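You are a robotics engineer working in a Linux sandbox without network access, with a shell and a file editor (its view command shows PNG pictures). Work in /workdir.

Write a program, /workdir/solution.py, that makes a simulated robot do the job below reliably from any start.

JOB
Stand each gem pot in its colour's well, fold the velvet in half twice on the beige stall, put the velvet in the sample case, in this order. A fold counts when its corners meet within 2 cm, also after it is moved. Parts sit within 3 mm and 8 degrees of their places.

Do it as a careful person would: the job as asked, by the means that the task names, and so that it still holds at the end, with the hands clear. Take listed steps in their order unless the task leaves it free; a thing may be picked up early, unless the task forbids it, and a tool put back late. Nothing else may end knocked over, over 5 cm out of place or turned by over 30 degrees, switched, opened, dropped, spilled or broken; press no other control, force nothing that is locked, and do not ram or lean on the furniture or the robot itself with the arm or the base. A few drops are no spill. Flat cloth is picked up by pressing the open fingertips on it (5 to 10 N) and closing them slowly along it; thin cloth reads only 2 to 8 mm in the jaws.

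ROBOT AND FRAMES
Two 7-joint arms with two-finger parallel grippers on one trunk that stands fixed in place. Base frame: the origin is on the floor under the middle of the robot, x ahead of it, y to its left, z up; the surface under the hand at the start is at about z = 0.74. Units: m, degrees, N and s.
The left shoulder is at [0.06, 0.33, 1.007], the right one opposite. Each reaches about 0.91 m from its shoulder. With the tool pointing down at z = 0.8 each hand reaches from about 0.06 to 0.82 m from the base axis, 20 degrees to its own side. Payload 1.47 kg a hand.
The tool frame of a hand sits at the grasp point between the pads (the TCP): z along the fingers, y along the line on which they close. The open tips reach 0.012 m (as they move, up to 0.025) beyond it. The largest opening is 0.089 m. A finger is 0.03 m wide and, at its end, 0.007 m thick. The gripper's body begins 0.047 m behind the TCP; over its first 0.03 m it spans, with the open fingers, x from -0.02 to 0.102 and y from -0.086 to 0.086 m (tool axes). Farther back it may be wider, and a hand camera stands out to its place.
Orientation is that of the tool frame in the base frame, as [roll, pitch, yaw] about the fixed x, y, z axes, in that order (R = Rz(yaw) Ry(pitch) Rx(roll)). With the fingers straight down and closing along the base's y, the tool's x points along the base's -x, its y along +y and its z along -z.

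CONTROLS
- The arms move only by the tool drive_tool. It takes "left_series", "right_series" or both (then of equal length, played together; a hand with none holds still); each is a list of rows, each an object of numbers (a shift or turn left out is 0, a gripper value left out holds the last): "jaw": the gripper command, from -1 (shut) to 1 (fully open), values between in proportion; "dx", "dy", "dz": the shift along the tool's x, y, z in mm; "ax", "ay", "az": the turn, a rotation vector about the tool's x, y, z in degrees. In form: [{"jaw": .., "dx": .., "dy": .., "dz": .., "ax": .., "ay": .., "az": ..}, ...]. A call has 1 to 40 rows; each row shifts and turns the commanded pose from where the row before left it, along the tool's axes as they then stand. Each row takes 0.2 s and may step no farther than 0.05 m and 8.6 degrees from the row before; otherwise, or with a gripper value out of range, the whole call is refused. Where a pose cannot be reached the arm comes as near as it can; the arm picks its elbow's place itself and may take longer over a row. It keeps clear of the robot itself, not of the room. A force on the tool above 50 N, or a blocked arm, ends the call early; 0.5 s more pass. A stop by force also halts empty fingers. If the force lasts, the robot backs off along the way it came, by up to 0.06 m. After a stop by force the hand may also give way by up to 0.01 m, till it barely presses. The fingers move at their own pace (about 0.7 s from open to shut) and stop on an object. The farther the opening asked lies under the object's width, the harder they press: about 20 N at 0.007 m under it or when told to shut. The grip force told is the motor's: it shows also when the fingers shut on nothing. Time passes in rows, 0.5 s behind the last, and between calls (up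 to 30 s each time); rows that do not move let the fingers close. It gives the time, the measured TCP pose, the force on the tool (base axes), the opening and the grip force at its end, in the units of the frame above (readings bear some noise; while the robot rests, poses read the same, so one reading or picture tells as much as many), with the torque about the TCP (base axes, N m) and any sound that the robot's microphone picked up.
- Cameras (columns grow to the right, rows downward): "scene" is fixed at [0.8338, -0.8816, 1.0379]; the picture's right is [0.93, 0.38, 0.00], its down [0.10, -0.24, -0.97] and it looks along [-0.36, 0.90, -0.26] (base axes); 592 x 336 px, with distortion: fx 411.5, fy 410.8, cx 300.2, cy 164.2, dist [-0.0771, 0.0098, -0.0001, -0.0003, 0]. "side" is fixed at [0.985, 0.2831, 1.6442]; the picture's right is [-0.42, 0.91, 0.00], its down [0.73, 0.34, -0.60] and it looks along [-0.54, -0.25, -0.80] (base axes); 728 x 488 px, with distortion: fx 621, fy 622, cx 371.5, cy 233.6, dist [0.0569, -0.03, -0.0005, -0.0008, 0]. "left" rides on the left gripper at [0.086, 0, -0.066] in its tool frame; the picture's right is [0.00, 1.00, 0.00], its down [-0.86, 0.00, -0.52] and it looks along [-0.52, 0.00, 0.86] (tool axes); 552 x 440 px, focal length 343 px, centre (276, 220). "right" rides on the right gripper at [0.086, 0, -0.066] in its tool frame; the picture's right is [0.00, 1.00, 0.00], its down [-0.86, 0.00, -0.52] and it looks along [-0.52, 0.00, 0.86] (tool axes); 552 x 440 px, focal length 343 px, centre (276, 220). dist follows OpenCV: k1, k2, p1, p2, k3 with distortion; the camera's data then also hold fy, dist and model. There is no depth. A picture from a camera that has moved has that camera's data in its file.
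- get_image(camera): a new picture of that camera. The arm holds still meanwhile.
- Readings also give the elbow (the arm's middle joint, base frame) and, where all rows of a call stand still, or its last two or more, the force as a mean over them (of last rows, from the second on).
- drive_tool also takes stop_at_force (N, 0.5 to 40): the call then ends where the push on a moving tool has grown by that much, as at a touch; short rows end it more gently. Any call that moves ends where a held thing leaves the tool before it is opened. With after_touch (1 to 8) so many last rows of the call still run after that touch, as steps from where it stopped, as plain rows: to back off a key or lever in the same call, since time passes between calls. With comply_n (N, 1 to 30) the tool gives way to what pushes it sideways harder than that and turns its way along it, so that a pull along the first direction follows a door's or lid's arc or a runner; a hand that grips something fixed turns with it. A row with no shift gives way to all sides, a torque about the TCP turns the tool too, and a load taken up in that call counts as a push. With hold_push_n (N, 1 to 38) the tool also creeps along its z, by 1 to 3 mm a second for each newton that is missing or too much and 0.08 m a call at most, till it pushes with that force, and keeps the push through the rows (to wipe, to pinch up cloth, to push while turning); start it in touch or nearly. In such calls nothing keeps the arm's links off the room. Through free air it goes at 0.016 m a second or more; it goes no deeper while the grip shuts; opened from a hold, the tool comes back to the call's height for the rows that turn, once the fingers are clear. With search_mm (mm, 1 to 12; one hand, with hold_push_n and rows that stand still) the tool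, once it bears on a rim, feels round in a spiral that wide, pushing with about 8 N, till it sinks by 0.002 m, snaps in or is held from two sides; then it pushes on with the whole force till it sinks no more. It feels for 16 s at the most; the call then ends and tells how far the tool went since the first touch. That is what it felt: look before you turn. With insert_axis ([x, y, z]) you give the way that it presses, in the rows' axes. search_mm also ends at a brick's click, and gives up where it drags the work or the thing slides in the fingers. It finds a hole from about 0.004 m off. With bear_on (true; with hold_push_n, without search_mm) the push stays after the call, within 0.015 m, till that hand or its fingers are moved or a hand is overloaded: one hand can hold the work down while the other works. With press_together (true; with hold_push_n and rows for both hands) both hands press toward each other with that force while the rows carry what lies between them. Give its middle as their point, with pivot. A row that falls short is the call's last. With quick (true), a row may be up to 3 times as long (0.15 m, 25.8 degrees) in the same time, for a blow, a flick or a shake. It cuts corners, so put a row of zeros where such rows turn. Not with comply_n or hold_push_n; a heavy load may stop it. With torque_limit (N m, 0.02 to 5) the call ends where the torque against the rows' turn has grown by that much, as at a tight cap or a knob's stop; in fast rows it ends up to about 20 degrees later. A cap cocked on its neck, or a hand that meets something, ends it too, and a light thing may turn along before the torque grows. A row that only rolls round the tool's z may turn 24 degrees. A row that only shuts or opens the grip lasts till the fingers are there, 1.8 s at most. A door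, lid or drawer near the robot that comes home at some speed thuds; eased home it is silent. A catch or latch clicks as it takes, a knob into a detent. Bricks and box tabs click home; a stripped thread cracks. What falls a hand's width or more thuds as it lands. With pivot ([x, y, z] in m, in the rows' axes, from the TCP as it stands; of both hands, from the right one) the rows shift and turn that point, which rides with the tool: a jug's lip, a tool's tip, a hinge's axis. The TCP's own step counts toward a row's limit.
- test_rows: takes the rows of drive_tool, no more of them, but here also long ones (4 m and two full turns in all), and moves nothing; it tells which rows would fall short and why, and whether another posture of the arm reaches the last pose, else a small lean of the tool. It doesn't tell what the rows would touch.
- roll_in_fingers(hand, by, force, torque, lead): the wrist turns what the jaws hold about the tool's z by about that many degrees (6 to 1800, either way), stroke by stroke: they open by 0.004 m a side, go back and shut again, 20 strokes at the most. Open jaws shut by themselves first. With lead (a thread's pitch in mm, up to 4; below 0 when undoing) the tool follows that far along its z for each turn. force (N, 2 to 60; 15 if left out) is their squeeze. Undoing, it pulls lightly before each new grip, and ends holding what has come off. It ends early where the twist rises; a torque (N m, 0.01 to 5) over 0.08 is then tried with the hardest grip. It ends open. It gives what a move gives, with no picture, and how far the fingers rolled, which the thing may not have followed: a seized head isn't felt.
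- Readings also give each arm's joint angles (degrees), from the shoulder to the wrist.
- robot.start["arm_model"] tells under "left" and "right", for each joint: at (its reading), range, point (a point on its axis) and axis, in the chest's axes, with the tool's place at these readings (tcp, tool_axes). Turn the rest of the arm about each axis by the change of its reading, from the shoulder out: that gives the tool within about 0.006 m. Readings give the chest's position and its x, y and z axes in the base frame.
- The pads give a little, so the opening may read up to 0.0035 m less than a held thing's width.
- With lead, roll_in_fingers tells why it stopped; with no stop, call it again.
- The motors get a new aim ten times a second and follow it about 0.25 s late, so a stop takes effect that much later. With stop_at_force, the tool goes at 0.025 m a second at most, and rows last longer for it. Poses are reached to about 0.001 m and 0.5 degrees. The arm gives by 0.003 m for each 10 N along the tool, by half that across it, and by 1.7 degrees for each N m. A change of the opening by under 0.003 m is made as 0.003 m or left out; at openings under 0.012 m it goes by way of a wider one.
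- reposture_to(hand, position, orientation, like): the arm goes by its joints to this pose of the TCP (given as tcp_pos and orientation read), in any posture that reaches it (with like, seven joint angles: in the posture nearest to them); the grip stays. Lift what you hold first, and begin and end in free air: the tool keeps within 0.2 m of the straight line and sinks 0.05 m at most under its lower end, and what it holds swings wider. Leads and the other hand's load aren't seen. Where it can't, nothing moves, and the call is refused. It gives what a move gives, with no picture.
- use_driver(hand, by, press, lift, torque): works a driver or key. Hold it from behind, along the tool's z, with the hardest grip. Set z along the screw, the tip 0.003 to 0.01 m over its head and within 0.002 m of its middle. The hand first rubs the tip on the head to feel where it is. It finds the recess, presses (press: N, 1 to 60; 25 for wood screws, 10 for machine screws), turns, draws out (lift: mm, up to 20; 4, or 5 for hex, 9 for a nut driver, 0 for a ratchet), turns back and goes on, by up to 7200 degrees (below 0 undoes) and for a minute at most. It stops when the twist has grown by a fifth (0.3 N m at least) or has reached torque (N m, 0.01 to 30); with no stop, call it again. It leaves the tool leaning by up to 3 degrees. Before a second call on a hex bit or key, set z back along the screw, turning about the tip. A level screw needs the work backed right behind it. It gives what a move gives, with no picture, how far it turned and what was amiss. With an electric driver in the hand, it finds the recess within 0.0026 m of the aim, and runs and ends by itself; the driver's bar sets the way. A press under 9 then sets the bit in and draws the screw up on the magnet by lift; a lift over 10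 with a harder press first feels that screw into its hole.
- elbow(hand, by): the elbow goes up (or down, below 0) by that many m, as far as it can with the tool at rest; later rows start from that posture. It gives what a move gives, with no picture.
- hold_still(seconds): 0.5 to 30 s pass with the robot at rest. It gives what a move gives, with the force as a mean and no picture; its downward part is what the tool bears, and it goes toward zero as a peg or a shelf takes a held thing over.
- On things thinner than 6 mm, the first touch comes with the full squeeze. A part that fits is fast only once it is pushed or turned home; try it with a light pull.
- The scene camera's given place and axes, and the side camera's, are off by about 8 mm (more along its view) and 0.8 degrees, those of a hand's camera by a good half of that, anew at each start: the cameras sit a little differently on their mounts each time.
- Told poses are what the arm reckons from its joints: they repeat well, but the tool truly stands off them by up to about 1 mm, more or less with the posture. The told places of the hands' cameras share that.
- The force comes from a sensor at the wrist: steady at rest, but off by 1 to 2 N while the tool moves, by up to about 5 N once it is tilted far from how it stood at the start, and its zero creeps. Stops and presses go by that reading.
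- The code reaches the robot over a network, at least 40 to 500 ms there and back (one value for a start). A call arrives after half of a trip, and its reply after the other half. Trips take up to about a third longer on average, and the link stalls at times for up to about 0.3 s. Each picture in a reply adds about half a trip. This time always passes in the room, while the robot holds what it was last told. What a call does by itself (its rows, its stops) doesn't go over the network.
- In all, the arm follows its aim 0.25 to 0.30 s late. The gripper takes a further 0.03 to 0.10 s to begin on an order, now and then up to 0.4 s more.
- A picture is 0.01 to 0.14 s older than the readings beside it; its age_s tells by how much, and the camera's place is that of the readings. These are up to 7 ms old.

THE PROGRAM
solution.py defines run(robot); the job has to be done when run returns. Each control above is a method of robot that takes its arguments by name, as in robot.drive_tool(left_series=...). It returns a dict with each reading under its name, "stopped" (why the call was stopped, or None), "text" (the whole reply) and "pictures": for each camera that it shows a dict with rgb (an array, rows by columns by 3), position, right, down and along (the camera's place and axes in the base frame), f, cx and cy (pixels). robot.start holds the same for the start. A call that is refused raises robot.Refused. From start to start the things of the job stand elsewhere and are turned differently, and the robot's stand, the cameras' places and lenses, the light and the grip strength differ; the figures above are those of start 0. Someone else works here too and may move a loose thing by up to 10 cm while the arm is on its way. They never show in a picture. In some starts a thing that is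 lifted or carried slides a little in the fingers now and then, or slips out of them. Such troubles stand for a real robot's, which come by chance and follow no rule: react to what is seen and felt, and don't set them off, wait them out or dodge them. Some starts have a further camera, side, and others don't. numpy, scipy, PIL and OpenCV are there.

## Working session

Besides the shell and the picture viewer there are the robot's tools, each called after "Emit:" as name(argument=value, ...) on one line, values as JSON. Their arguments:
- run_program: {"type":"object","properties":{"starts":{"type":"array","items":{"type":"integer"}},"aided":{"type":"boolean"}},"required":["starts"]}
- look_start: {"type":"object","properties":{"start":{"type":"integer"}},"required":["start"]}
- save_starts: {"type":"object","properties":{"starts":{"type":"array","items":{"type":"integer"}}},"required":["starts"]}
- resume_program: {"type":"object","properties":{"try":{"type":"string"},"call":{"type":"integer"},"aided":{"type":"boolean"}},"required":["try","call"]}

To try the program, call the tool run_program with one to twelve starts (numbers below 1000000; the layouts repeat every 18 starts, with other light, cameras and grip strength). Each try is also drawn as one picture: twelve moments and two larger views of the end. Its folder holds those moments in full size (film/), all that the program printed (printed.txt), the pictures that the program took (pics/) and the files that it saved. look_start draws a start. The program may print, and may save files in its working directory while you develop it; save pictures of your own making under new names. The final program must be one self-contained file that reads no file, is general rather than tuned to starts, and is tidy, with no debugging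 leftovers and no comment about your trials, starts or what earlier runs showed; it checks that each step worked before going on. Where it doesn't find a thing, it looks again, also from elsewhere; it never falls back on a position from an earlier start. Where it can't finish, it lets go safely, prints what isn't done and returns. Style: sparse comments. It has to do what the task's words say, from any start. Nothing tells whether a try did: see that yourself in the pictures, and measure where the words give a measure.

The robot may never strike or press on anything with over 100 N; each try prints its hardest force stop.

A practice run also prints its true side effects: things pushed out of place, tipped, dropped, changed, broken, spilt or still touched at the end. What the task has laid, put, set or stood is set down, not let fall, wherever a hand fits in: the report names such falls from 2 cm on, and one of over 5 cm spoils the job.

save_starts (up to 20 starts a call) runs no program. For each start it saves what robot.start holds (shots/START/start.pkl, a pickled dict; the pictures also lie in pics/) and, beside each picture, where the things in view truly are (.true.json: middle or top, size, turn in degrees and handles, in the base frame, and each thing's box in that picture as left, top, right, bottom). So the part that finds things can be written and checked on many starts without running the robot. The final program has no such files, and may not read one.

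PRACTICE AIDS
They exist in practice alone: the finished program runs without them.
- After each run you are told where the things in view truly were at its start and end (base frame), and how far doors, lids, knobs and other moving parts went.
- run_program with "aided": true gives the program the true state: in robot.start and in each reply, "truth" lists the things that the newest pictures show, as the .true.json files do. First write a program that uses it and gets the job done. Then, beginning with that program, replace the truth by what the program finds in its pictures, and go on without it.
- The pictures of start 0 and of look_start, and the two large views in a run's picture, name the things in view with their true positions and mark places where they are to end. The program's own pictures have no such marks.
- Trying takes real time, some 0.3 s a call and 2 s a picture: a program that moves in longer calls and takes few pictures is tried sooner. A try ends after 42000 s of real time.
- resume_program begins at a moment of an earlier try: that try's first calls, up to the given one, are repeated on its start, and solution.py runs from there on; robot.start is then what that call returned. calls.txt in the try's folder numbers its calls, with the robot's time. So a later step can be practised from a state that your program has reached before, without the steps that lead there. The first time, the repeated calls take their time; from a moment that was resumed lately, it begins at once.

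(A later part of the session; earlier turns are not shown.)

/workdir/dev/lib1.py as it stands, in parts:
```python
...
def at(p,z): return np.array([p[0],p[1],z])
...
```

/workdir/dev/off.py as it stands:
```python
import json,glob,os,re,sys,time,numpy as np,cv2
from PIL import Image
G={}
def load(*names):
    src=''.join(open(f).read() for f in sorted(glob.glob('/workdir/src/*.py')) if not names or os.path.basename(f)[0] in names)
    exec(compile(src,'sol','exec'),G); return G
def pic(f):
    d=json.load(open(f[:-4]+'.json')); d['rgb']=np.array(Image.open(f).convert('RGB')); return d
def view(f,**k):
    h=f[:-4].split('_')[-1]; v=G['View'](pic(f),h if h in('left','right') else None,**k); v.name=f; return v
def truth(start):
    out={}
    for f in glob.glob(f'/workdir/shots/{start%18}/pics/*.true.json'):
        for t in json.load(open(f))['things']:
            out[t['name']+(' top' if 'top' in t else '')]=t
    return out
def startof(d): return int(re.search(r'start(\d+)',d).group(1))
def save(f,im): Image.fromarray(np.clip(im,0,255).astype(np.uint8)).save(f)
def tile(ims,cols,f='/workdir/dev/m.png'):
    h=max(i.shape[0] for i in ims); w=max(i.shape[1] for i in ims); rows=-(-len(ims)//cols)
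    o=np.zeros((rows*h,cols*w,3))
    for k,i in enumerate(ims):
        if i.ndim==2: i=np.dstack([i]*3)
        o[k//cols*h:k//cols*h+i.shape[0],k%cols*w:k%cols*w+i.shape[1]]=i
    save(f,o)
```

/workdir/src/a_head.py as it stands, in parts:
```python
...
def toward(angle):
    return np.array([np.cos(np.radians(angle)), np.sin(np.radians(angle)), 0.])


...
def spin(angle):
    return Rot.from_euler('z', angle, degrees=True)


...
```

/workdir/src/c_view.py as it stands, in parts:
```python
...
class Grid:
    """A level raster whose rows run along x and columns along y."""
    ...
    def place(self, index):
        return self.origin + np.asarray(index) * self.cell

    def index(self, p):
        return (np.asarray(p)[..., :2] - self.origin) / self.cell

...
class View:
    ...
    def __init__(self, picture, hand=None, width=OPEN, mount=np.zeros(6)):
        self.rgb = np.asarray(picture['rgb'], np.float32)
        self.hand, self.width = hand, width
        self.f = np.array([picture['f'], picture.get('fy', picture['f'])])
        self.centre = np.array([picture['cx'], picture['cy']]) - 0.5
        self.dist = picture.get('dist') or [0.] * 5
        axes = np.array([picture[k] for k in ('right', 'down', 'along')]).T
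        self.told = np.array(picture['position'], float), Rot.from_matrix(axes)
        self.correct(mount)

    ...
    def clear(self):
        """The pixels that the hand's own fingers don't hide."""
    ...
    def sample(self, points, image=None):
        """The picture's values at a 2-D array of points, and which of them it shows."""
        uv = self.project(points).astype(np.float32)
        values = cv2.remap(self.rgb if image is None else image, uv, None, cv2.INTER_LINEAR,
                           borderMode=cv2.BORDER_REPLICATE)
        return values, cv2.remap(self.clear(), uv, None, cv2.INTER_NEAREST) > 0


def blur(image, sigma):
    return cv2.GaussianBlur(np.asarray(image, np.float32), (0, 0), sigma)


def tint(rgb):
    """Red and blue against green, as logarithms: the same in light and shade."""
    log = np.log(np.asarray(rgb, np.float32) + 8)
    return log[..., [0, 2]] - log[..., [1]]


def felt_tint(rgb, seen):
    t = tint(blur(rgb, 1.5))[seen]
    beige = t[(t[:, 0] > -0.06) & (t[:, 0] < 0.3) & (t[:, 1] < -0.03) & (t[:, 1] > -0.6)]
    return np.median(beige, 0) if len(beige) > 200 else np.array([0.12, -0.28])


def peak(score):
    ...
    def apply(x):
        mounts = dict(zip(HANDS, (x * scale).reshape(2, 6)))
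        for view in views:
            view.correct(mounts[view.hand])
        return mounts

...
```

View /workdir/dev/m.png

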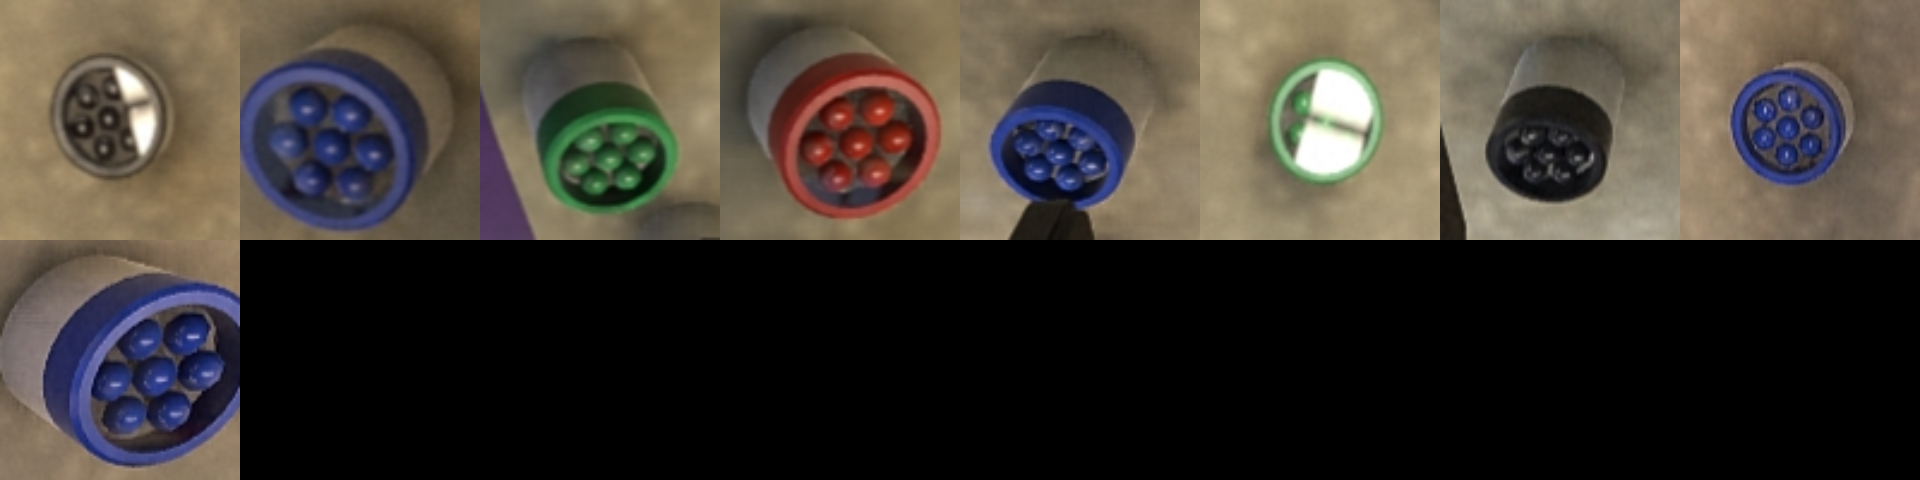

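```bash
cd /workdir && cat > src/d_find.py <<'EOF'

# ---------------------------------------------------------------- finding things

COLOURS = ('red', 'yellow', 'green', 'blue', 'black')
POT_RADIUS, POT_HEIGHT, LID_HEIGHT = 0.015, 0.0335, 0.011
WELL_RADIUS, WELL_PITCH = 0.0158, 0.047
CASE_FLOOR, BLOCK_TOP, WALL_TOP = TABLE + 0.006, TABLE + 0.018, TABLE + 0.03


def ramp(x, zero, one):
    return np.clip((x - zero) / (one - zero), 0, 1)


def shades(view):
    """For each material, how much each pixel looks like it, with the felt as white balance."""
    if view.shades is None:
        rgb, seen = blur(view.rgb, 0.7), view.clear() > 0
        if view.hand is None:
            stall, seen = view.sample(Grid((0.55, 0), (0.15, 0.45), 0.005).points(TABLE))
        else:
            stall = rgb
        felt = felt_tint(stall, seen)
        bare = seen & (np.linalg.norm(tint(stall) - felt, axis=-1) < 0.1)
        level = np.median(stall.mean(-1)[bare]) if bare.sum() > 200 else 140
        r, b = np.moveaxis(tint(rgb) - felt, -1, 0)
        light = np.log((rgb.mean(-1) + 8) / (level + 8))
        s = {'red': ramp(r, 0.3, 0.55) * ramp(b, 0.45, 0.3) * ramp(b, -0.3, -0.15),
             'yellow': ramp(-b - 1.5 * r, 0.12, 0.35) * ramp(r, -0.1, 0),
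             'green': ramp(r, -0.15, -0.35) * ramp(b, 0.2, 0.05),
             'blue': ramp(b, 0.3, 0.5) * ramp(r, 0.06, -0.03),
             'black': ramp(light, -0.4, -0.9) * ramp(np.abs(r), 0.2, 0.12) * ramp(np.abs(b - 0.12), 0.3, 0.2),
             'velvet': ramp(b, 0.2, 0.45) * ramp(r, -0.05, 0.03),
             'felt': ramp(np.hypot(r, b), 0.16, 0.08) * ramp(light, -0.8, -0.5)}
        s['wood'] = ramp(r - 0.5 * b, 0.1, 0.2) * ramp(b, 0.02, -0.05) * (1 - s['yellow']) * (1 - s['red'])
        view.shades = {name: m.astype(np.float32) for name, m in s.items()}
    return view.shades


class Case:
    """The sample case; its own x runs from the middle well into the bay."""

    def __init__(self, middle, yaw):
        self.middle, self.yaw = at(middle), yaw

    def point(self, x, y, z=0.):
        return self.middle + spin(self.yaw).apply([x, y, z])

    def own(self, points):
        return (np.asarray(points) - self.middle) @ spin(self.yaw).as_matrix()

    def well(self, k):
        return self.point(0, (k - 2) * WELL_PITCH)

    def bay(self):
        return self.point(0.143, 0)

    def clearance(self, points):
        out = np.abs(self.own(points)[..., :2] - (0.111, 0)) - (0.153, 0.121)
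        return np.linalg.norm(np.maximum(out, 0), axis=-1) + np.minimum(out.max(-1), 0)


def find_case(views):
    """A rough place: where a wooden block and three thin walls best explain the views."""
    grid = Grid((0.55, -0.1), (0.62, 0.72), 0.005)
    wood = []
    for z in (BLOCK_TOP, WALL_TOP - 0.006):
        samples = [view.sample(grid.points(z), shades(view)['wood']) for view in views]
        total = sum(m * seen for m, seen in samples) / np.maximum(sum(seen * 1. for _, seen in samples), 1)
        wood.append(blur(total, 1))
    felt = np.max([np.prod(view.sample(grid.points(CASE_FLOOR), shades(view)['felt']), 0) for view in views], 0)
    best = 0, None
    for yaw in range(-40, 41, 4):
        x, y, _ = np.moveaxis(Case((0, 0), yaw).own(Grid((0, 0), 0.31, grid.cell).points(0)), -1, 0)
        y, square = np.abs(y), np.maximum(np.abs(x - 0.143), np.abs(y))
        block = (x > -0.02) & (x < 0.028) & (y < 0.12)
        beside = (np.abs(x) < 0.04) & (np.abs(y - 0.16) < 0.02) | (np.abs(x - 0.06) < 0.015) & (y < 0.08)
        walls = (x > 0.04) & (np.abs(square - 0.118) < 0.006)
        around = (x > 0.04) & (np.abs(np.abs(square - 0.118) - 0.04) < 0.01)
        inside = square < 0.07
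        kernels = block / block.sum() - beside / beside.sum(), walls / walls.sum() - around / around.sum(), inside / inside.sum()
        parts = [cv2.filter2D(m.astype(np.float32), -1, k, borderType=cv2.BORDER_CONSTANT) for m, k in zip(wood + [felt], kernels)]
        where, score = peak(np.prod(np.maximum(parts, 0), 0))
        if score > best[0]:
            best = score, Case(grid.place(where), yaw)
    return best


def edge_contrast(view, inner, outer, shifts):
    """How unlike the colours on the two sides of an outline are, for each shift and outline point."""
    a, seen_a = view.sample(inner + shifts[:, None])
    b, seen_b = view.sample(outer + shifts[:, None])
    return np.linalg.norm(a - b, axis=-1), seen_a & seen_b


def fit_case(view, case, filled=(), reach=0.02):
    """The case's exact place, from the edges of its tags and empty wells; None if it isn't there."""
    edge, normal = [], []
    for k in range(5):
        y = (k - 2) * WELL_PITCH
        if k not in filled:
            normal += [toward(a) for a in range(0, 360, 15)]
            edge += [(0, y, BLOCK_TOP) + WELL_RADIUS * toward(a) for a in range(0, 360, 15)]
        for s, t in itertools.product((1, -1), (-0.7, -0.25, 0.25, 0.7)):
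            normal += [(s, 0, 0), (0, s, 0)]
            edge += [(-0.029 + 0.007 * s, y + 0.017 * t, BLOCK_TOP), (-0.029 + 0.007 * t, y + 0.017 * s, BLOCK_TOP)]
    edge, normal = np.array(edge), np.array(normal)
    for half, cell, turns in ((reach, 0.001, np.arange(-5, 5.1, 1)), (0.0015, 0.00025, np.arange(-0.8, 0.81, 0.2))):
        grid, best = Grid(case.middle, half, cell), None
        for yaw in case.yaw + turns:
            inner, outer = (spin(yaw).apply(edge + s * 0.0012 * normal) for s in (-1, 1))
            contrast, seen = edge_contrast(view, inner, outer, grid.points(0).reshape(-1, 3))
            total = (np.sqrt(contrast) * seen).sum(1) / (seen.sum(1) + 10)
            where, score = peak(total.reshape(grid.shape))
            if best is None or score > best[0]:
                k = np.argmax(total)
                best = score, Case(grid.place(where), yaw), contrast[k][seen[k]]
        _, case, contrast = best
    return case if len(contrast) >= 32 and np.mean(contrast > 15) > 0.8 else None


def read_tags(views, case):
    """Which well each colour belongs in."""
    spots = np.array([[case.point(-0.029, (k - 2) * WELL_PITCH + y, BLOCK_TOP) for y in (-0.01, 0, 0.01)] for k in range(5)])
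    votes = [sum(np.prod(view.sample(spots, shades(view)[c]), 0).mean(1) for view in views) for c in COLOURS]
    return dict(zip(COLOURS, linear_sum_assignment(np.array(votes), maximize=True)[1]))


def spot_lid(views, colour, grid, z, allowed):
    """The place that looks most like a lid of this colour: a patch of its size and no more."""
    points = grid.points(z)
    radius = np.linalg.norm(Grid((0, 0), 0.034, grid.cell).points(0), axis=-1)
    disc, ring = (radius < 0.015).astype(np.float32), (np.abs(radius - 0.029) < 0.004).astype(np.float32)
    total, count = np.zeros(grid.shape), np.zeros(grid.shape)
    for view in views:
        like, seen = view.sample(points, shades(view)[colour])
        ground = view.sample(points, sum(shades(view)[m] for m in ('felt', 'velvet', 'wood')))[0]
        whole = cv2.erode(seen.astype(np.uint8), disc.astype(np.uint8)) > 0
        score = cv2.filter2D(like, -1, disc / disc.sum() - 2 * ring / ring.sum())
        total += whole * np.maximum(score, 0) * ramp(cv2.filter2D(ground, -1, ring / ring.sum()), 0.1, 0.4)
        count += whole
    where, score = peak(total / (count + 0.3) * allowed(points))
    return at(grid.place(where), z), score


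def fit_lid(view, colour, top, reach=0.007):
    """The middle of an upright lid's top, by its outline, and the share of that outline found."""
    normal = np.array([toward(a) for a in range(0, 360, 8)])
    far = normal @ (top - view.eye) > 0
    rim = POT_RADIUS * normal - np.outer(~far, LID_HEIGHT * UP)
    grid = Grid(top, reach, 0.00035)
    shifts = grid.points(top[2]).reshape(-1, 3)
    contrast, seen = edge_contrast(view, rim - 0.0008 * normal, rim + 0.0008 * normal, shifts)
    inner, outer = (view.sample(rim + d * normal + shifts[:, None], shades(view)[colour])[0] for d in (-0.001, 0.002))
    step = np.maximum(inner - outer, 0) * seen
    total = (np.sqrt(contrast) * (step + 0.2 * seen) * np.where(far, 1, 0.5)).sum(1)
    k = np.argmax(total)
    return at(grid.place(peak(total.reshape(grid.shape))[0]), top[2]), float(np.mean((step[k] > 0.15) & (contrast[k] > 15)))

EOF
sed -i 's/        self.hand, self.width = hand, width/        self.hand, self.width, self.shades = hand, width, None/' src/c_view.py
cd dev && cat > t_find.py <<'EOF'
from off import *
globals().update(load('a','c','d'))
import pickle
M=pickle.load(open('mounts.pkl','rb'))
for s in range(18):
    T=truth(s); W=np.array(T['sample case']['centre'])-[0.1113,0,0]; o=[]
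    for cams in (['scene'],['scene','left','right']):
        t=time.time(); sc,c=find_case([view(f'/workdir/shots/{s}/pics/000_{k}.png') for k in cams]); o+=[round(sc,2),np.round((c.middle-W)[:2]*1000),c.yaw]
    print(s,*o,'%.1f'%(time.time()-t))
for d in sorted(glob.glob('/workdir/runs/020_*')):
    s=startof(d); T=truth(s); W=np.array(T['sample case']['centre'])-[0.1113,0,0]
    V=[view(f,mount=M[s]['right']) for f in sorted(glob.glob(d+'/pics/*right.png'))]
    o=[]
    for v in V:
        c=fit_case(v,Case(W+[0.008,-0.012,0],3)); o.append(c and (*np.round((c.middle-W)[:2]*1000,1).tolist(),round(float(c.yaw),1)))
    print(s,o,list(map(int,read_tags(V,Case(W,0)).values())))
    c=Case(W,0)
    for k in COLOURS:
        P=np.array(T[k+' gem pot']['centre'])
        p,sc=spot_lid(V[1:5],k,Grid(c.point(0.2,0.2),(0.28,0.4),0.002),0.768,lambda P:c.clearance(P)>0.008)
        print('  ',k,np.round((p-P)[:2]*1000,1),round(sc,2),[(*np.round((q-P)[:2]*1000,1).tolist(),round(f,1)) for q,f in (fit_lid(v,k,at(p,.7735)) for v in V[1:5]) if f>0])
EOF
python3 t_find.py
```

```text
0 0.73 [  4. -23.] 0 0.55 [ 3. -9.] 0 0.9
1 0.31 [-18. -15.] -4 0.48 [-12.   3.] 0 0.8
2 0.89 [-10. -10.] 0 0.79 [-7. -5.] 0 0.7
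3 0.76 [16. 30.] 0 0.47 [ 6. 15.] 0 0.8
4 0.9 [-11.  -9.] 0 0.76 [-7. -1.] 0 0.7
5 0.89 [13.  9.] 0 0.69 [7. 4.] 0 0.7
6 0.78 [-2.  3.] 4 0.65 [-6.  4.] 0 0.8
7 0.84 [-12. -29.] 0 0.49 [ -5. -12.] 0 0.8
8 0.78 [ -8. -14.] 0 0.65 [-5. -7.] 0 0.7
9 0.31 [11. -7.] -4 0.5 [ 0. -0.] 0 0.7
10 0.61 [ 8. -8.] -4 0.64 [ 4. -0.] 0 0.7
11 0.64 [17. 22.] 0 0.44 [3. 4.] 0 0.6
12 0.15 [ -4. -61.] -4 0.42 [2. 5.] 0 0.7
13 0.69 [-5.  1.] -4 0.7 [-4. -2.] 0 0.7
14 0.77 [ 6. 17.] 0 0.66 [2. 7.] 0 0.7
15 0.56 [ -9. -17.] -4 0.6 [-7. -5.] 0 0.6
16 0.42 [ 1. 41.] -4 0.48 [ 0. 14.] 0 0.8
17 0.7 [ 9. 16.] 0 0.63 [6. 6.] 0 0.7
10 [(-0.4, 0.8, -0.0), (-0.1, 0.8, -0.0), (-0.1, 0.4, -0.2), (-0.0, 1.1, -0.0), (0.1, 0.5, -0.0), (0.0, 0.2, -0.2), (0.2, -0.1, -0.0), (-0.1, 0.7, -0.0)] [4, 3, 2, 1, 0]
   red [-0.4  0.6] 0.65 [(-0.8, 0.0, 1.0), (-1.6, 1.3, 0.2)]
   yellow [0.1 0.1] 0.59 [(2.6, -2.0, 0.4), (-1.0, -2.9, 0.4), (-0.2, 0.4, 1.0), (2.6, -1.3, 0.5)]
   green [-0.9  0.7] 0.88 [(3.0, 0.3, 0.5), (0.5, -0.0, 0.8), (2.9, 1.2, 0.6), (0.2, 0.2, 0.9)]
   blue [0.1 0.9] 0.7 [(-0.6, -0.3, 0.5), (0.5, -1.8, 0.5), (0.1, 0.5, 0.5), (1.4, -0.6, 0.2)]
   black [-0.2 -3.1] 0.53 [(-0.3, -0.1, 0.7), (-0.8, -1.5, 0.9), (-1.2, 0.1, 0.4)]
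15 [(0.2, -0.8, -0.2), (-0.0, -0.9, -0.0), (-0.6, -0.7, -0.2), (-0.2, -0.8, -0.0), (-0.6, -0.9, -0.0), (-0.3, 0.2, 0.2), (0.7, -0.4, -0.2)] [4, 3, 2, 1, 0]
   red [ 0.5 -0.2] 0.74 [(0.0, -1.0, 1.0), (-0.6, -1.9, 0.8), (0.3, -0.2, 1.0), (0.7, -0.5, 0.3)]
   yellow [ 1.1 -0.7] 0.57 [(0.3, -1.1, 0.8), (0.2, -1.5, 0.8), (0.5, -0.3, 1.0), (0.5, -0.5, 0.9)]
   green [-0.6 -0.3] 0.85 [(-0.4, -0.8, 1.0), (-0.4, -1.4, 0.9), (-0.5, -0.0, 1.0), (-0.2, -0.3, 0.9)]
   blue [-1.   1.8] 0.76 [(-0.7, -0.6, 0.4), (-0.2, -1.8, 0.5), (-0.5, 0.9, 0.3)]
   black [-0.2 -0.8] 0.57 [(0.4, -0.7, 1.0), (0.4, 0.5, 0.8)]
19 [None, (0.6, 1.4, -0.0), (-0.2, 0.7, -0.0), (0.6, 2.4, -0.0), (1.4, 0.6, -0.0), (-0.2, 0.2, -0.2), (-0.0, 1.3, -0.0)] [4, 3, 2, 1, 0]
   red [-0.8  0.7] 0.72 [(0.7, 0.5, 0.7), (-0.5, -0.1, 1.0), (0.1, 0.9, 0.8), (1.1, 0.3, 0.6)]
   yellow [ 0.4 -2.8] 0.36 [(1.6, -2.2, 0.4), (-0.9, 0.8, 0.6), (-0.6, 0.1, 0.7), (1.8, 0.4, 0.3)]
   green [ -10.2 -183.1] 0.0 []
   blue [ 4.5 -3.9] 0.62 [(-0.9, 1.2, 0.6), (-2.5, -0.7, 0.5), (-1.5, 1.2, 0.3)]
   black [-0.2  0.9] 0.68 [(-1.1, 0.4, 1.0), (-0.9, -0.9, 0.2), (-1.3, 0.8, 1.0)]
3 [(-0.8, 1.5, -0.0), (-0.0, 1.9, -0.0), (0.1, 1.0, -0.0), (-0.2, 2.0, -0.0), (0.7, 0.8, 0.2), (-0.1, 0.9, -0.0), (-0.4, 0.3, -0.0), (-0.8, 1.8, -0.0)] [4, 3, 2, 1, 0]
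   red [-0.8  1.7] 0.76 [(-0.8, 0.7, 0.6), (-1.4, -1.3, 0.5)]
   yellow [-1.3  1.1] 0.75 [(-0.7, 1.4, 0.6), (1.5, -2.7, 0.2), (-0.9, 1.2, 0.7), (-2.0, 0.7, 1.0)]
   green [-1.4  2.8] 0.8 [(-1.4, 1.7, 1.0), (-1.4, 1.2, 0.9)]
   blue [-1.1  2. ] 0.75 [(-1.8, 2.0, 0.7), (-1.5, 0.3, 0.6), (-1.5, 2.1, 1.0), (-0.5, 0.8, 0.7)]
   black [-0.1 -1.8] 0.52 [(0.0, 2.0, 0.6), (-0.3, -1.1, 0.8), (2.8, 0.9, 0.4), (0.7, -0.3, 0.8)]
34 [(-0.7, 0.3, -0.0), (-0.4, -0.1, -0.0), (-0.1, -0.2, -0.0), (-0.3, -0.5, -0.2), (-0.3, -0.0, -0.2), (-0.1, -0.0, -0.0), (-0.2, -0.7, -0.2), (-0.1, -0.1, -0.2)] [4, 3, 2, 1, 0]
   red [ 0.4 -0.2] 0.73 [(-0.4, -0.2, 1.0), (-1.3, -0.9, 0.6), (-0.6, 0.1, 1.0)]
   yellow [ 0.4 -0.1] 0.66 [(-0.4, -1.1, 0.7), (0.5, -0.6, 0.4), (-0.1, -0.4, 1.0), (0.3, -0.6, 0.1)]
   green [-0.9  0.6] 0.66 [(-0.6, 0.3, 1.0), (-0.4, -0.3, 1.0), (-0.9, 0.3, 1.0), (0.6, 0.1, 0.7)]
   blue [-0.5  0.3] 0.85 [(-0.3, 0.4, 1.0), (-0.2, -0.2, 1.0), (-0.2, 0.1, 1.0), (0.0, -0.2, 0.6)]
   black [ 0.9 -0.5] 0.56 [(0.7, -0.3, 1.0), (0.7, -0.9, 1.0), (0.6, 0.2, 1.0)]
5 [None, (2.1, 0.6, -0.0), (0.7, 0.2, -0.0), (1.1, 0.5, -0.0), (1.4, -0.0, -0.0), (1.2, -0.7, -0.0), (0.3, -0.0, 0.2)] [4, 3, 2, 1, 0]
   red [0.9 0.7] 0.72 [(1.5, 0.8, 1.0), (-0.6, -0.3, 1.0), (0.5, 0.5, 1.0), (0.9, 0.6, 0.6)]
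   yellow [1.8 0.8] 0.58 [(1.3, -0.3, 0.8), (0.7, 0.2, 0.3), (0.8, 0.5, 0.8)]
   green [2.5 1.6] 0.73 [(1.7, 0.6, 1.0)]
   blue [1.  1.7] 0.83 [(1.9, 0.4, 0.8), (-0.1, -0.8, 0.5), (0.5, 0.8, 0.4)]
   black [ 2.6 -1.4] 0.45 [(2.0, 0.5, 1.0), (0.5, -0.0, 1.0), (1.1, 0.5, 1.0), (2.1, -0.3, 1.0)]
```

```bash
cd /workdir/dev && cat > t_lid.py <<'EOF'
from off import *
globals().update(load('a','c','d'))
import pickle
M=pickle.load(open('mounts.pkl','rb')); ims=[]
for d in sorted(glob.glob('/workdir/runs/020_*')):
    s=startof(d); T=truth(s)
    V=[view(f,mount=M[s]['right']) for f in sorted(glob.glob(d+'/pics/*right.png'))]
    for k in COLOURS:
        P=at(T[k+' gem pot']['centre'],.7735)
        for v in V[1:5]:
            q,f=fit_lid(v,k,P)
            if 0<f<0.45 or (s,k)==(19,'green'):
                g=Grid(P,0.04,0.0004); a,m=v.sample(g.points(.7735)); l=v.sample(g.points(.7735),shades(v)[k])[0]
                a=a*(0.6+0.4*m[...,None]); a=np.ascontiguousarray(a); cv2.circle(a,tuple(np.round(g.index(q)[::-1]).astype(int).tolist()),38,(255,255,255)); ims.append(np.vstack([a,np.dstack([l*255]*3)[30:170]]))
tile(ims[:27],9)
EOF
python3 t_lid.py
```

```text
(no output)
```

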